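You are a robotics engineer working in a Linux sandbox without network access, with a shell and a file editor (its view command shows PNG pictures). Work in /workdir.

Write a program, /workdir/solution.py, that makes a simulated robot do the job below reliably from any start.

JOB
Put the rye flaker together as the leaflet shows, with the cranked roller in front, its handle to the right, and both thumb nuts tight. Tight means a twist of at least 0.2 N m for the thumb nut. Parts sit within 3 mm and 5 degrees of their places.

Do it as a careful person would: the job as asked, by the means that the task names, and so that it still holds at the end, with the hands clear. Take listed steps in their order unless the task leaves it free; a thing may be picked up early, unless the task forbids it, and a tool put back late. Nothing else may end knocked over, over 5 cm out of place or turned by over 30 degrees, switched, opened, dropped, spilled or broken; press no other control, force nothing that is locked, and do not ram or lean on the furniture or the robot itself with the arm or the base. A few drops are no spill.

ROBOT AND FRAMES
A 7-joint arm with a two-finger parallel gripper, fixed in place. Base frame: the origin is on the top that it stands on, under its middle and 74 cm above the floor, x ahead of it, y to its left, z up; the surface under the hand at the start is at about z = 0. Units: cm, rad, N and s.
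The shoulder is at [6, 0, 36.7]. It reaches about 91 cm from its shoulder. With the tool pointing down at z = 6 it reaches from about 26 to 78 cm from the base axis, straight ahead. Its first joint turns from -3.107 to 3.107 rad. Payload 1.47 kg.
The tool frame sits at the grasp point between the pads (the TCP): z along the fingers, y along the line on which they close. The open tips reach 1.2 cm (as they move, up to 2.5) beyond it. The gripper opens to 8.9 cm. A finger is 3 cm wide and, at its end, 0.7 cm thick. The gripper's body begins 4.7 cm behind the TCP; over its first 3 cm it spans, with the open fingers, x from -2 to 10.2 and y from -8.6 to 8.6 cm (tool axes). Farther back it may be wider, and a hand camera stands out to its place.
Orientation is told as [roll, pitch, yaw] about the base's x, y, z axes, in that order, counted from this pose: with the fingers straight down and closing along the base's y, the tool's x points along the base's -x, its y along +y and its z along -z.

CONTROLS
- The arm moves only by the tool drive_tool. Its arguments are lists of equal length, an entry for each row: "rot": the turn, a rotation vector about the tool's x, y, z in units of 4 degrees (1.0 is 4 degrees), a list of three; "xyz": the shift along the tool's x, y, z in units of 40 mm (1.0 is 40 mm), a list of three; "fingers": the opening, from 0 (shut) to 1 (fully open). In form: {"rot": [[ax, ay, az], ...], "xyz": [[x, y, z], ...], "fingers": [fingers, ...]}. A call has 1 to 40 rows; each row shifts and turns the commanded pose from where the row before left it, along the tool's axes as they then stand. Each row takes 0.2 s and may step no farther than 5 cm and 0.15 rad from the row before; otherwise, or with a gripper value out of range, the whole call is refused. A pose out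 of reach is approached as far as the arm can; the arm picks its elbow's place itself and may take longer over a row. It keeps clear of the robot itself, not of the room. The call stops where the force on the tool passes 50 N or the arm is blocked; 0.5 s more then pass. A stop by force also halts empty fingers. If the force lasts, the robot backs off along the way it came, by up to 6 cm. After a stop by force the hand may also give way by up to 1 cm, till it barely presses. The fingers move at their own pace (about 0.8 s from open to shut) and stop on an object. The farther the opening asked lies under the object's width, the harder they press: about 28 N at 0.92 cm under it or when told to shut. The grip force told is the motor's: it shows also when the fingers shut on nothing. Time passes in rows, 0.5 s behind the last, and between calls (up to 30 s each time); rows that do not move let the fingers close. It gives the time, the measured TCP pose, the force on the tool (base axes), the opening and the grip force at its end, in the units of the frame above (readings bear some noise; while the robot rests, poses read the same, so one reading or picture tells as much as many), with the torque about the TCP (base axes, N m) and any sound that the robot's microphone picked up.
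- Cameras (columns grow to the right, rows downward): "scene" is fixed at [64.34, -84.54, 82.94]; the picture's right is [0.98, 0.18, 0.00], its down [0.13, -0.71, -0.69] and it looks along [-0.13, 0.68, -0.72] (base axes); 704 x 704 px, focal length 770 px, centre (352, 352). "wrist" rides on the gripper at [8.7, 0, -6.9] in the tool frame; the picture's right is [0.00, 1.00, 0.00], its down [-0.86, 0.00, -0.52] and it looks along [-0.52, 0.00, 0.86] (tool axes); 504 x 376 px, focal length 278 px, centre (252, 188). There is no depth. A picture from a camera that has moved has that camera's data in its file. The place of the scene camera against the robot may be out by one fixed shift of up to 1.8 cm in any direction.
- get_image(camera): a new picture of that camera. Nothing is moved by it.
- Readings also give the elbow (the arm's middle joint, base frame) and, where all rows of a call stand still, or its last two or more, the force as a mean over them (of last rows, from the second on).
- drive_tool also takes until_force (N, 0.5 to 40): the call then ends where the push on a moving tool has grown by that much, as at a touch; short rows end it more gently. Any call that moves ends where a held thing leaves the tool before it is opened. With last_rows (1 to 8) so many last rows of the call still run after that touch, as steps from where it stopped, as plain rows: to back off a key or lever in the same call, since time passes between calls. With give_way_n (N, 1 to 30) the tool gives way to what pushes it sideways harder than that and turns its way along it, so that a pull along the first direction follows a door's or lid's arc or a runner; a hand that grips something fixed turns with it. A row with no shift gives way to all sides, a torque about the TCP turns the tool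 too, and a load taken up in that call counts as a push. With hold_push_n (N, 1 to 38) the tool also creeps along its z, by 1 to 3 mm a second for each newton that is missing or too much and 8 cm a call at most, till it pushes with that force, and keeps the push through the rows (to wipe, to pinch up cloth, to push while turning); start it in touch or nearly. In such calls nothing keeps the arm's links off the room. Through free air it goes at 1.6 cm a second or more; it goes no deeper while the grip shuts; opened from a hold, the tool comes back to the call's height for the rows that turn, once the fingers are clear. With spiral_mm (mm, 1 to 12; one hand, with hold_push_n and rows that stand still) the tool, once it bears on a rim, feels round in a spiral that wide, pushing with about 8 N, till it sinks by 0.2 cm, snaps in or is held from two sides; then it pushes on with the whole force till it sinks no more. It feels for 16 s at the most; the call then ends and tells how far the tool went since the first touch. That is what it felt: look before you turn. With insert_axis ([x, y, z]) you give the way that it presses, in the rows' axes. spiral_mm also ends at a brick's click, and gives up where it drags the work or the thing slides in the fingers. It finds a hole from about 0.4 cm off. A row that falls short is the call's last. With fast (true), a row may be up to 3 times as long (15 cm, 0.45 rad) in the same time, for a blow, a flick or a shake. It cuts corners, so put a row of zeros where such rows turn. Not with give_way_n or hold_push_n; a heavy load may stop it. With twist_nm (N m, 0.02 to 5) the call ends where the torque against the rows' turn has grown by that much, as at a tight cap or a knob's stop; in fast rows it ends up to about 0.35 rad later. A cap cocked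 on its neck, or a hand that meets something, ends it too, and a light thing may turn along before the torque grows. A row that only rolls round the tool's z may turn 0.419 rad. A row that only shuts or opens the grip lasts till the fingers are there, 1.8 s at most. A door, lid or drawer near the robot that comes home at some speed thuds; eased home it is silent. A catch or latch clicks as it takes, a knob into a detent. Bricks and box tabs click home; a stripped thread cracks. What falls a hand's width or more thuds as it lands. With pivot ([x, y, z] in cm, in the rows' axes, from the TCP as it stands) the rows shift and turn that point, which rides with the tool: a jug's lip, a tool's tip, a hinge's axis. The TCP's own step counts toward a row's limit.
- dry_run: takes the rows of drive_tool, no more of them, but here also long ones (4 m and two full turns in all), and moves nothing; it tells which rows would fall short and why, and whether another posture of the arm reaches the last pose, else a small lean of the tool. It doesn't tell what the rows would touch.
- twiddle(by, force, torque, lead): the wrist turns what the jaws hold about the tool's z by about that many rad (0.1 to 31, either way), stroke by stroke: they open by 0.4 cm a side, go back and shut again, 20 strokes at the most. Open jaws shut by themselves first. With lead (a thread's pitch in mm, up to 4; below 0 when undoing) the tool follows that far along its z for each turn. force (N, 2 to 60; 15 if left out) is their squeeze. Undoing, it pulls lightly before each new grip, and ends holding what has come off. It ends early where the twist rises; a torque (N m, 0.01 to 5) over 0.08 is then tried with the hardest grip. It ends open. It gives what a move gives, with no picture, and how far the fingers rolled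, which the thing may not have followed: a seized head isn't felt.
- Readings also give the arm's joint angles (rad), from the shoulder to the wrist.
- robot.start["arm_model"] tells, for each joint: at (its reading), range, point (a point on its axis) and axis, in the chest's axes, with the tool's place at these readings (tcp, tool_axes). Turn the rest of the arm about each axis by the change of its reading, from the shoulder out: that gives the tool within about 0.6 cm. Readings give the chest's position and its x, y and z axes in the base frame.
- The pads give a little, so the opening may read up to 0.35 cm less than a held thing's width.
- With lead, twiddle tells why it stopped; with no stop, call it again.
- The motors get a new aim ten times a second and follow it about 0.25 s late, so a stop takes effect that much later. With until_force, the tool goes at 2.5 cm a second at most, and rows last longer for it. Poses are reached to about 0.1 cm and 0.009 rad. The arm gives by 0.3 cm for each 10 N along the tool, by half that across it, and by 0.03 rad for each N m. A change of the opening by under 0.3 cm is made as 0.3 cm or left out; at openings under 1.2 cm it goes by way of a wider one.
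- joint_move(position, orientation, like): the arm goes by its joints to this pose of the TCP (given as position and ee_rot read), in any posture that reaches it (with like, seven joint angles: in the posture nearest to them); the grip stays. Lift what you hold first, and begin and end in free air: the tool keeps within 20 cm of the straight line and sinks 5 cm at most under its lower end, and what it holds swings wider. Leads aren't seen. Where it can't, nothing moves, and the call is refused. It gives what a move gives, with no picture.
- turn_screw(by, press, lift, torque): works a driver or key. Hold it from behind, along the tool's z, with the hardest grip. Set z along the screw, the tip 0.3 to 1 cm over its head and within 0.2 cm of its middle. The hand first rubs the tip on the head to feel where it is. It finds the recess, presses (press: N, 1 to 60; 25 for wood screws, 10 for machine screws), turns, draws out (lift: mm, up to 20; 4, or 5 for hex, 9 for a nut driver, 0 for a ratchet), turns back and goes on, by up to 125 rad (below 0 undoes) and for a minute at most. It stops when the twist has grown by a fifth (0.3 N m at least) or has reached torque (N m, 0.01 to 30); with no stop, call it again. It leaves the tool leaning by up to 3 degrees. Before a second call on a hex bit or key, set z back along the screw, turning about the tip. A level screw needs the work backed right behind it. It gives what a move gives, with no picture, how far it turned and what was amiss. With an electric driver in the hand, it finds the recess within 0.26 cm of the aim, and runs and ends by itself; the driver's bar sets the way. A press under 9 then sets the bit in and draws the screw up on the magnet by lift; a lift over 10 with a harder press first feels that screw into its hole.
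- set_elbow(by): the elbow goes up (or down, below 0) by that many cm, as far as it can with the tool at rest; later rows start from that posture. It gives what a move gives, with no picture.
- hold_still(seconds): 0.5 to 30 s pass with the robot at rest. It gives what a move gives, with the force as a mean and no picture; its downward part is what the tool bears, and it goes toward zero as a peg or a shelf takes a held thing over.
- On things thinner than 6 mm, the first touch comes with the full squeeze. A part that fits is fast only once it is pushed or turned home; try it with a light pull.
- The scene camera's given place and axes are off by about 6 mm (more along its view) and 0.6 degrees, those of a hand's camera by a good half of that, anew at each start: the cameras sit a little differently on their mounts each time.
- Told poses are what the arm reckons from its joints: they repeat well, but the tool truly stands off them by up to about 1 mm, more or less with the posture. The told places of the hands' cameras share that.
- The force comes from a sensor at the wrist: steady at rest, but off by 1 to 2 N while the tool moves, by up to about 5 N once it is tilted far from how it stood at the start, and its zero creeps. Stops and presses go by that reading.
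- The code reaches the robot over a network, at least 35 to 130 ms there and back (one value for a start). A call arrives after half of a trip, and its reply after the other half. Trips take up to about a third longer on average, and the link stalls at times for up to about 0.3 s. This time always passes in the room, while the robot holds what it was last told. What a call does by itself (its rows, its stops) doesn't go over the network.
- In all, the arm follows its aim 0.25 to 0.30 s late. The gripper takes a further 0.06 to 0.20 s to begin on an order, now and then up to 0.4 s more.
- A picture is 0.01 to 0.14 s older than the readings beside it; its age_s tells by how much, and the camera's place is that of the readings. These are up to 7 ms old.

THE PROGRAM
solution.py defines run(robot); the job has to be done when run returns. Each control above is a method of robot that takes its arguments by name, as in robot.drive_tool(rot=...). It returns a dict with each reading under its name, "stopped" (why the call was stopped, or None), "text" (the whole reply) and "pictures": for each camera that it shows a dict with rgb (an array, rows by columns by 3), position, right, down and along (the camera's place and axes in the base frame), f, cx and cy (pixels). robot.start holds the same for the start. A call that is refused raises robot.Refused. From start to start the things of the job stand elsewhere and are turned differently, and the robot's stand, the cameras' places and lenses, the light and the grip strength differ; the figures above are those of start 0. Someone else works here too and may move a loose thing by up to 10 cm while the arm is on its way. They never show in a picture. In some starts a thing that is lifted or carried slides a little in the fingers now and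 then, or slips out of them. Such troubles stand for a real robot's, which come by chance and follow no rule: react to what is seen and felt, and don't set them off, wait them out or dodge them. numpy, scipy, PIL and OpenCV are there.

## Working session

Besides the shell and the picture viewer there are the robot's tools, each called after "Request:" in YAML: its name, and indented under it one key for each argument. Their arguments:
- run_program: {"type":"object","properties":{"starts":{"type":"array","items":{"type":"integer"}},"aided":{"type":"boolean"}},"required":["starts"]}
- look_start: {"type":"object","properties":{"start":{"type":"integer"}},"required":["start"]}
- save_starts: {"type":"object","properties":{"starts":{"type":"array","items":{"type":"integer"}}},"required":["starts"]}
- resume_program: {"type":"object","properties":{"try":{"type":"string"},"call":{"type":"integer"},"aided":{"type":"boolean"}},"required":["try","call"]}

Start 0 reads:
time: 0.0
position: [41.8, 33.26, 36.89]
ee_rot: [0.0, 0.0, 0.0]
ft_force: [0.0, 0.0, 0.0]
ft_torque: [0.0, 0.0, 0.0]
width: 8.88
grasp_force: 0.1
joint angles: [0.621, 0.04, 0.129, 1.874, -0.005, 1.227, -2.389]
elbow: [10.8, 4.3, 65.8]
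chest position: [-0.01, -0.0, 36.7]
chest axes: [[1.0, 0.0004, 0.0], [-0.0004, 1.0, 0.0], [0.0, 0.0, 1.0]]
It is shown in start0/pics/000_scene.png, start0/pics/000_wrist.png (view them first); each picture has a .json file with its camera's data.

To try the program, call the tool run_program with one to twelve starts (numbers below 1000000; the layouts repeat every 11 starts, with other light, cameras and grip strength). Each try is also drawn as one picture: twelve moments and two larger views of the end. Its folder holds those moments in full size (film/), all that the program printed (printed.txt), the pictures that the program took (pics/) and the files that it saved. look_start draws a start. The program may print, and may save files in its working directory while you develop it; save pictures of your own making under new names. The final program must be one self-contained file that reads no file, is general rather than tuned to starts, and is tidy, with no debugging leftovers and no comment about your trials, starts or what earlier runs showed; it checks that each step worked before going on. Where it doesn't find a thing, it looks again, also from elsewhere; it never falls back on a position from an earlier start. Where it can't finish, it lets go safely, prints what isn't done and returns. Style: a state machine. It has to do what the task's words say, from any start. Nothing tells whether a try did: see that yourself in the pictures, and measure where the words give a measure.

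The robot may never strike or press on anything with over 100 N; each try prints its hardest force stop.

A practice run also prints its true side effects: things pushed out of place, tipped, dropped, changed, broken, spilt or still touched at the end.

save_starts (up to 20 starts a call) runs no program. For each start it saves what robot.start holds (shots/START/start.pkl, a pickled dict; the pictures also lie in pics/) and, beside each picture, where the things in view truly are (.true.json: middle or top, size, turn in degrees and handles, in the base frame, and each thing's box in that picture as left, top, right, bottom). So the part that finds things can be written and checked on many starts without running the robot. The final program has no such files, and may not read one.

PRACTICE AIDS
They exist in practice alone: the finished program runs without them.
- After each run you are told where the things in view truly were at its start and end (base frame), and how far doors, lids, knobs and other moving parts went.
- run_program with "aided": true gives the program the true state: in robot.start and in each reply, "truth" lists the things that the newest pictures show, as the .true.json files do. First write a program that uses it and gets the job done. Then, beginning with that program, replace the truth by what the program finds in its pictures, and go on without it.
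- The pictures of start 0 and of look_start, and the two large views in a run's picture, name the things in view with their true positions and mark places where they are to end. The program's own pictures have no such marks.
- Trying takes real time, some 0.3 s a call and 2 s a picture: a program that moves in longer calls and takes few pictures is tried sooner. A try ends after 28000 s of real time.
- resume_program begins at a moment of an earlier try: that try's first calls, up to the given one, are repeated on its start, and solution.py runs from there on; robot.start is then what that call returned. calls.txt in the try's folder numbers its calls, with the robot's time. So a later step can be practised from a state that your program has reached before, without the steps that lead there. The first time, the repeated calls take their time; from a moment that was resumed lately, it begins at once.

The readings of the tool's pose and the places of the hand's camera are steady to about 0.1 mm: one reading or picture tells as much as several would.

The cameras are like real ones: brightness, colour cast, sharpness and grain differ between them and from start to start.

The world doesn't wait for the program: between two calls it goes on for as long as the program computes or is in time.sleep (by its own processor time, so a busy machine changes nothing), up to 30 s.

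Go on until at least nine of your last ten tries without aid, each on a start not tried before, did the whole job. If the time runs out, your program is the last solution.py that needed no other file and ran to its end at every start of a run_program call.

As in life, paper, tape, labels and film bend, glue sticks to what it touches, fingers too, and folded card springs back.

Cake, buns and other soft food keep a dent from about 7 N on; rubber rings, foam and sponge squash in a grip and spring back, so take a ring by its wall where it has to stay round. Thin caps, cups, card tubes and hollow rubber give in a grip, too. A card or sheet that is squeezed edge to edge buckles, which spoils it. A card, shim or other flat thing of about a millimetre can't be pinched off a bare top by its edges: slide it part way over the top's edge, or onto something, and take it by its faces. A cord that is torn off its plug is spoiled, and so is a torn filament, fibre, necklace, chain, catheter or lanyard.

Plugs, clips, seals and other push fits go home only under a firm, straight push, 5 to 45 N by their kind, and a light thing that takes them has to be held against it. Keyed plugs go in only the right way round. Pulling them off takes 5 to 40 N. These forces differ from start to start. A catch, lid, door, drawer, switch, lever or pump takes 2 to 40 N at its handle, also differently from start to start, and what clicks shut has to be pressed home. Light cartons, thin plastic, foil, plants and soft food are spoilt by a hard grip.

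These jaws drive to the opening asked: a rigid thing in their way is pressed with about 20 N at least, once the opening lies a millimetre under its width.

```bash
cd /workdir; ls -laR . | head -50; cat start0/pics/*.json; nproc; free -g; python3 -V
```

```text
.:
total 16
drwxr-xr-x  4 agent agent 4096 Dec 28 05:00 .
drwxr-xr-x 22 root  root  4096 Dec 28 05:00 ..
drwxr-xr-x  2 agent agent 4096 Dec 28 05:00 pics
drwxr-xr-x  3 agent agent 4096 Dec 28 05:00 start0

./pics:
total 8
drwxr-xr-x 2 agent agent 4096 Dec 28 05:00 .
drwxr-xr-x 4 agent agent 4096 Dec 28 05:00 ..

./start0:
total 12
drwxr-xr-x 3 agent agent 4096 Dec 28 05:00 .
drwxr-xr-x 4 agent agent 4096 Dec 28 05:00 ..
drwxr-xr-x 2 agent agent 4096 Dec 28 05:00 pics

./start0/pics:
total 1108
drwxr-xr-x 2 agent agent   4096 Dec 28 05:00 .
drwxr-xr-x 3 agent agent   4096 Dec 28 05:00 ..
-rw-r--r-- 1 agent agent    191 Jan  1  1970 000_scene.json
-rw-r--r-- 1 agent agent 800955 Jan  1  1970 000_scene.png
-rw-r--r-- 1 agent agent    190 Jan  1  1970 000_wrist.json
-rw-r--r-- 1 agent agent 312439 Jan  1  1970 000_wrist.png
{"position": [64.34, -84.54, 82.94], "right": [0.9832, 0.1823, 0.0], "down": [0.1313, -0.7079, -0.694], "along": [-0.1265, 0.6823, -0.72], "f": 770.4, "cx": 352.0, "cy": 352.0, "age_s": 0.12}{"position": [33.14, 33.17, 43.79], "right": [0.0006, 1.0, -0.0005], "down": [0.8559, -0.0002, 0.517], "along": [0.517, -0.0007, -0.8559], "f": 277.9, "cx": 252.0, "cy": 188.0, "age_s": 0.1}2
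               total        used        free      shared  buff/cache   available
Mem:               3           0           3           0           0           3
Swap:              0           0           0
Python 3.13.15
```

View /workdir/start0/pics/000_scene.png

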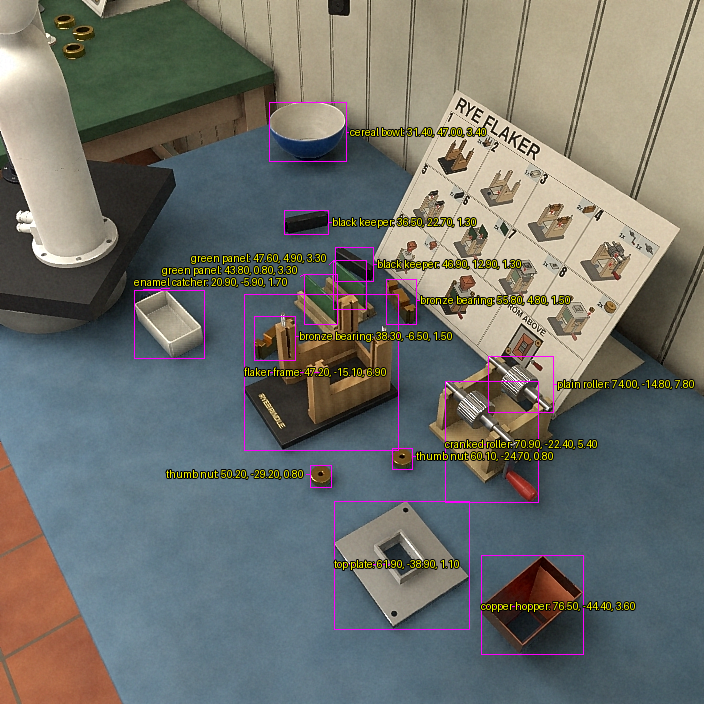

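View /workdir/start0/pics/000_wrist.png

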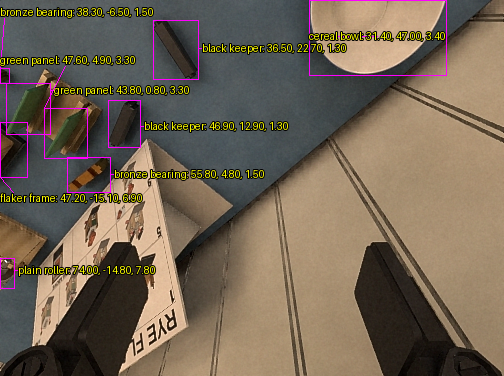

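Request:
save_starts:
  starts: [0,1,2,3,4,5,6,7,8,9,10,11,12,13,14,15,16,17,18,19]

```text
shots/0: start.pkl, pics/000_scene.true.json, pics/000_wrist.true.json
shots/1: start.pkl, pics/000_scene.true.json, pics/000_wrist.true.json
shots/2: start.pkl, pics/000_scene.true.json, pics/000_wrist.true.json
shots/3: start.pkl, pics/000_scene.true.json, pics/000_wrist.true.json
shots/4: start.pkl, pics/000_scene.true.json, pics/000_wrist.true.json
shots/5: start.pkl, pics/000_scene.true.json, pics/000_wrist.true.json
shots/6: start.pkl, pics/000_scene.true.json, pics/000_wrist.true.json
shots/7: start.pkl, pics/000_scene.true.json, pics/000_wrist.true.json
shots/8: start.pkl, pics/000_scene.true.json, pics/000_wrist.true.json
shots/9: start.pkl, pics/000_scene.true.json, pics/000_wrist.true.json
shots/10: start.pkl, pics/000_scene.true.json, pics/000_wrist.true.json
shots/11: start.pkl, pics/000_scene.true.json, pics/000_wrist.true.json
shots/12: start.pkl, pics/000_scene.true.json, pics/000_wrist.true.json
shots/13: start.pkl, pics/000_scene.true.json, pics/000_wrist.true.json
shots/14: start.pkl, pics/000_scene.true.json, pics/000_wrist.true.json
shots/15: start.pkl, pics/000_scene.true.json, pics/000_wrist.true.json
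shots/16: start.pkl, pics/000_scene.true.json, pics/000_wrist.true.json
shots/17: start.pkl, pics/000_scene.true.json, pics/000_wrist.true.json
shots/18: start.pkl, pics/000_scene.true.json, pics/000_wrist.true.json
shots/19: start.pkl, pics/000_scene.true.json, pics/000_wrist.true.json
```

```bash
cd /workdir; ls -R shots/0; cat shots/0/pics/000_scene.true.json; echo; cat shots/0/pics/000_wrist.true.json; python3 -c "
import pickle
s=pickle.load(open('shots/0/start.pkl','rb'))
for k,v in s.items():
    if k=='pictures':
        for c,p in v.items(): print(c,{a:(b if a!='rgb' else b.shape) for a,b in p.items()})
    else: print(k,v)
"; pip list 2>/dev/null; which gcc g++ cc
```

```text
shots/0:
pics
start.pkl

shots/0/pics:
000_scene.json
000_scene.png
000_scene.true.json
000_wrist.json
000_wrist.png
000_wrist.true.json
{"time_s": 0.0, "things": [{"name": "flaker frame", "centre": [47.2, -15.1, 6.9], "size": [12.0, 18.5, 13.8], "yaw": -49.0, "tilt": 0, "foot_top_z": [0.0, 13.8], "box": [244, 294, 398, 450]}, {"name": "enamel catcher", "centre": [20.9, -5.9, 1.7], "size": [5.6, 13.0, 3.4], "yaw": -131.0, "tilt": 0, "foot_top_z": [0.0, 3.4], "box": [134, 290, 204, 358]}, {"name": "bronze bearing", "centre": [38.3, -6.5, 1.5], "size": [1.6, 7.9, 3.0], "yaw": 151.0, "tilt": 0, "foot_top_z": [0.0, 3.0], "box": [254, 316, 295, 360]}, {"name": "black keeper", "centre": [36.5, 22.7, 1.3], "size": [1.6, 7.9, 2.5], "yaw": -60.0, "tilt": 0, "foot_top_z": [0.0, 2.5], "box": [284, 210, 328, 234]}, {"name": "green panel", "centre": [43.8, 0.8, 3.3], "size": [7.9, 0.4, 5.6], "yaw": -43.0, "tilt": 0, "foot_top_z": [0.5, 6.1], "box": [304, 274, 337, 324]}, {"name": "bronze bearing", "centre": [55.8, 4.8, 1.5], "size": [1.6, 7.9, 3.0], "yaw": 35.0, "tilt": 0, "foot_top_z": [0.0, 3.0], "box":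 [386, 279, 416, 324]}, {"name": "black keeper", "centre": [46.9, 12.9, 1.3], "size": [1.6, 7.9, 2.5], "yaw": -124.0, "tilt": 0, "foot_top_z": [0.0, 2.5], "box": [335, 247, 373, 281]}, {"name": "green panel", "centre": [47.6, 4.9, 3.3], "size": [7.9, 0.4, 5.6], "yaw": -43.0, "tilt": 0, "foot_top_z": [0.5, 6.1], "box": [333, 260, 366, 309]}, {"name": "cranked roller", "centre": [70.9, -22.4, 5.4], "size": [17.2, 4.0, 8.7], "yaw": -43.0, "tilt": 0, "foot_top_z": [1.0, 9.8], "handles": [[68.7, -20.3, 7.8]], "box": [445, 381, 538, 502]}, {"name": "plain roller", "centre": [74.0, -14.8, 7.8], "size": [11.2, 4.0, 4.0], "yaw": -43.0, "tilt": 9, "foot_top_z": [5.5, 10.1], "handles": [[74.0, -14.8, 7.8]], "box": [488, 356, 553, 412]}, {"name": "top plate", "centre": [61.9, -38.9, 1.1], "size": [10.8, 12.4, 2.2], "yaw": 44.0, "tilt": 0, "foot_top_z": [0.0, 2.2], "handles": [[61.9, -38.9, 1.5]], "box": [334, 501, 469, 629]}, {"name": "copper hopper", "centre": [76.5, -44.4, 3.6], "size": [5.6, 9.2, 7.2], "yaw": -41.0, "tilt": 0, "foot_top_z": [0.0, 7.2], "box": [481, 555, 583, 654]}, {"name": "thumb nut", "centre": [50.2, -29.2, 0.8], "size": [2.6, 2.6, 1.6], "yaw": -90.0, "tilt": 0, "foot_top_z": [0.0, 1.6], "box": [310, 465, 331, 487]}, {"name": "thumb nut", "centre": [60.1, -24.7, 0.8], "size": [2.6, 2.6, 1.6], "yaw": -52.0, "tilt": 0, "foot_top_z": [0.0, 1.6], "box": [392, 448, 412, 469]}, {"name": "cereal bowl", "centre": [31.4, 47.0, 3.4], "size": [15.0, 14.8, 6.8], "yaw": -45.0, "tilt": 0, "foot_top_z": [0.0, 6.8], "box": [269, 102, 346, 161]}]}
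{"time_s": 0.0, "things": [{"name": "flaker frame", "centre": [47.2, -15.1, 6.9], "size": [12.0, 18.5, 13.8], "yaw": -49.0, "tilt": 0, "foot_top_z": [0.0, 13.8], "box": [0, 122, 27, 177]}, {"name": "enamel catcher", "centre": [20.9, -5.9, 1.7], "size": [5.6, 13.0, 3.4], "yaw": -131.0, "tilt": 0, "foot_top_z": [0.0, 3.4]}, {"name": "bronze bearing", "centre": [38.3, -6.5, 1.5], "size": [1.6, 7.9, 3.0], "yaw": 151.0, "tilt": 0, "foot_top_z": [0.0, 3.0], "box": [0, 68, 9, 83]}, {"name": "black keeper", "centre": [36.5, 22.7, 1.3], "size": [1.6, 7.9, 2.5], "yaw": -60.0, "tilt": 0, "foot_top_z": [0.0, 2.5], "box": [153, 20, 198, 79]}, {"name": "green panel", "centre": [43.8, 0.8, 3.3], "size": [7.9, 0.4, 5.6], "yaw": -43.0, "tilt": 0, "foot_top_z": [0.5, 6.1], "box": [6, 83, 50, 134]}, {"name": "bronze bearing", "centre": [55.8, 4.8, 1.5], "size": [1.6, 7.9, 3.0], "yaw": 35.0, "tilt": 0, "foot_top_z": [0.0, 3.0], "box": [67, 157, 110, 192]}, {"name": "black keeper", "centre": [46.9, 12.9, 1.3], "size": [1.6, 7.9, 2.5], "yaw": -124.0, "tilt": 0, "foot_top_z": [0.0, 2.5], "box": [108, 100, 140, 147]}, {"name": "green panel", "centre": [47.6, 4.9, 3.3], "size": [7.9, 0.4, 5.6], "yaw": -43.0, "tilt": 0, "foot_top_z": [0.5, 6.1], "box": [44, 108, 87, 158]}, {"name": "cranked roller", "centre": [70.9, -22.4, 5.4], "size": [17.2, 4.0, 8.7], "yaw": -43.0, "tilt": 0, "foot_top_z": [1.0, 9.8], "handles": [[68.7, -20.3, 7.8]]}, {"name": "plain roller", "centre": [74.0, -14.8, 7.8], "size": [11.2, 4.0, 4.0], "yaw": -43.0, "tilt": 9, "foot_top_z": [5.5, 10.1], "handles": [[74.0, -14.8, 7.8]], "box": [0, 258, 14, 288]}, {"name": "top plate", "centre": [61.9, -38.9, 1.1], "size": [10.8, 12.4, 2.2], "yaw": 44.0, "tilt": 0, "foot_top_z": [0.0, 2.2], "handles": [[61.9, -38.9, 1.5]]}, {"name":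 "copper hopper", "centre": [76.5, -44.4, 3.6], "size": [5.6, 9.2, 7.2], "yaw": -41.0, "tilt": 0, "foot_top_z": [0.0, 7.2]}, {"name": "thumb nut", "centre": [50.2, -29.2, 0.8], "size": [2.6, 2.6, 1.6], "yaw": -90.0, "tilt": 0, "foot_top_z": [0.0, 1.6]}, {"name": "thumb nut", "centre": [60.1, -24.7, 0.8], "size": [2.6, 2.6, 1.6], "yaw": -52.0, "tilt": 0, "foot_top_z": [0.0, 1.6]}, {"name": "cereal bowl", "centre": [31.4, 47.0, 3.4], "size": [15.0, 14.8, 6.8], "yaw": -45.0, "tilt": 0, "foot_top_z": [0.0, 6.8], "box": [309, 0, 446, 75]}]}stopped None
text time: 0.0
position: [41.8, 33.26, 36.89]
ee_rot: [0.0, 0.0, 0.0]
ft_force: [0.0, 0.0, 0.0]
ft_torque: [0.0, 0.0, 0.0]
width: 8.88
grasp_force: 0.1
joint angles: [0.621, 0.04, 0.129, 1.874, -0.005, 1.227, -2.389]
elbow: [10.8, 4.3, 65.8]
chest position: [-0.01, -0.0, 36.7]
chest axes: [[1.0, 0.0004, 0.0], [-0.0004, 1.0, 0.0], [0.0, 0.0, 1.0]]
time 0.0
position [41.8, 33.26, 36.89]
ee_rot [0.0, 0.0, 0.0]
ft_force [0.0, 0.0, 0.0]
ft_torque [0.0, 0.0, 0.0]
width 8.88
grasp_force 0.1
joint angles [0.621, 0.04, 0.129, 1.874, -0.005, 1.227, -2.389]
elbow [10.8, 4.3, 65.8]
chest position [-0.01, -0.0, 36.7]
chest axes [[1.0, 0.0004, 0.0], [-0.0004, 1.0, 0.0], [0.0, 0.0, 1.0]]
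scene {'position': array([ 64.34, -84.54,  82.94]), 'right': array([0.9832, 0.1823, 0.    ]), 'down': array([ 0.1313, -0.7079, -0.694 ]), 'along': array([-0.1265,  0.6823, -0.72  ]), 'f': 770.4, 'cx': 352.0, 'cy': 352.0, 'age_s': 0.12, 'rgb': (704, 704, 3)}
wrist {'position': array([33.14, 33.17, 43.79]), 'right': array([ 6.e-04,  1.e+00, -5.e-04]), 'down': array([ 8.559e-01, -2.000e-04,  5.170e-01]), 'along': array([ 5.170e-01, -7.000e-04, -8.559e-01]), 'f': 277.9, 'cx': 252.0, 'cy': 188.0, 'age_s': 0.1, 'rgb': (376, 504, 3)}
arm_model {'at': [0.62151, 0.03927, 0.12881, 1.87448, -0.00541, 1.22766, -2.38936], 'range': [[-3.05433, 3.05433], [-2.02458, 2.05949], [-3.05433, 3.05433], [-0.05236, 3.15905], [-3.05433, 3.05433], [-1.65806, 3.10669], [-3.05433, 3.05433]], 'point': [[6.0, 0.0, 0.0], [6.0, 0.0, 0.0], [6.94, 0.67, 29.28], [10.77, 4.25, 29.08], [36.26, 28.03, 24.86], [36.26, 28.03, 24.86], [41.81, 33.23, 15.17]], 'axis': [[0.0, 0.0, 1.0], [-0.5823, 0.813, 0.0], [0.032, 0.0229, 0.9992], [-0.6818, 0.7315, 0.0051], [0.6878, 0.6434, -0.3361], [-0.6832, 0.7303, -0.0001], [0.0003, 0.0002, -1.0]], 'slides': [False, False, False, False, False, False, False], 'tcp': [41.82, 33.23, 0.19], 'tool_axes': [[-1.0, 0.0001, -0.0003], [0.0001, 1.0, 0.0002], [0.0003, 0.0002, -1.0]]}which: no gcc in (/usr/local/sbin:/usr/local/bin:/usr/sbin:/usr/bin:/sbin:/bin)
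which: no g++ in (/usr/local/sbin:/usr/local/bin:/usr/sbin:/usr/bin:/sbin:/bin)
which: no cc in (/usr/local/sbin:/usr/local/bin:/usr/sbin:/usr/bin:/sbin:/bin)
```

```bash
cd /workdir; python3 -c "
import numpy, scipy, cv2, PIL
print(numpy.__version__, scipy.__version__, cv2.__version__, PIL.__version__)
import pkgutil
print([m.name for m in pkgutil.iter_modules() if 'site-packages' in getattr(m.module_finder,'path','')])
"
mkdir -p w; cat > w/mont.py <<'E'
import sys, cv2, numpy as np
def mont(ims, cols, out=None):
    h=max(i.shape[0] for i in ims); w=max(i.shape[1] for i in ims)
    rows=(len(ims)+cols-1)//cols
    M=np.zeros((rows*h,cols*w,3),np.uint8)
    for k,i in enumerate(ims):
        M[k//cols*h:k//cols*h+i.shape[0],k%cols*w:k%cols*w+i.shape[1]]=i
    if out: cv2.imwrite(out,M)
    return M
if __name__=='__main__':
    mont([cv2.imread(f) for f in sys.argv[3:]],int(sys.argv[2]),sys.argv[1])
E
python3 w/mont.py w/a.png 2 shots/{0,1,2,3}/pics/000_scene.png
python3 w/mont.py w/b.png 2 shots/{4,5,6,7}/pics/000_scene.png
python3 w/mont.py w/c.png 2 shots/{8,9,10,11}/pics/000_scene.png
```

```text
2.3.5 1.16.1 4.12.0 12.3.0
['OpenGL', 'PIL', 'absl', 'etils', 'fsspec', 'glfw', 'importlib_resources', 'mujoco', 'numpy', 'scipy', 'typing_extensions', 'zipp']
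```

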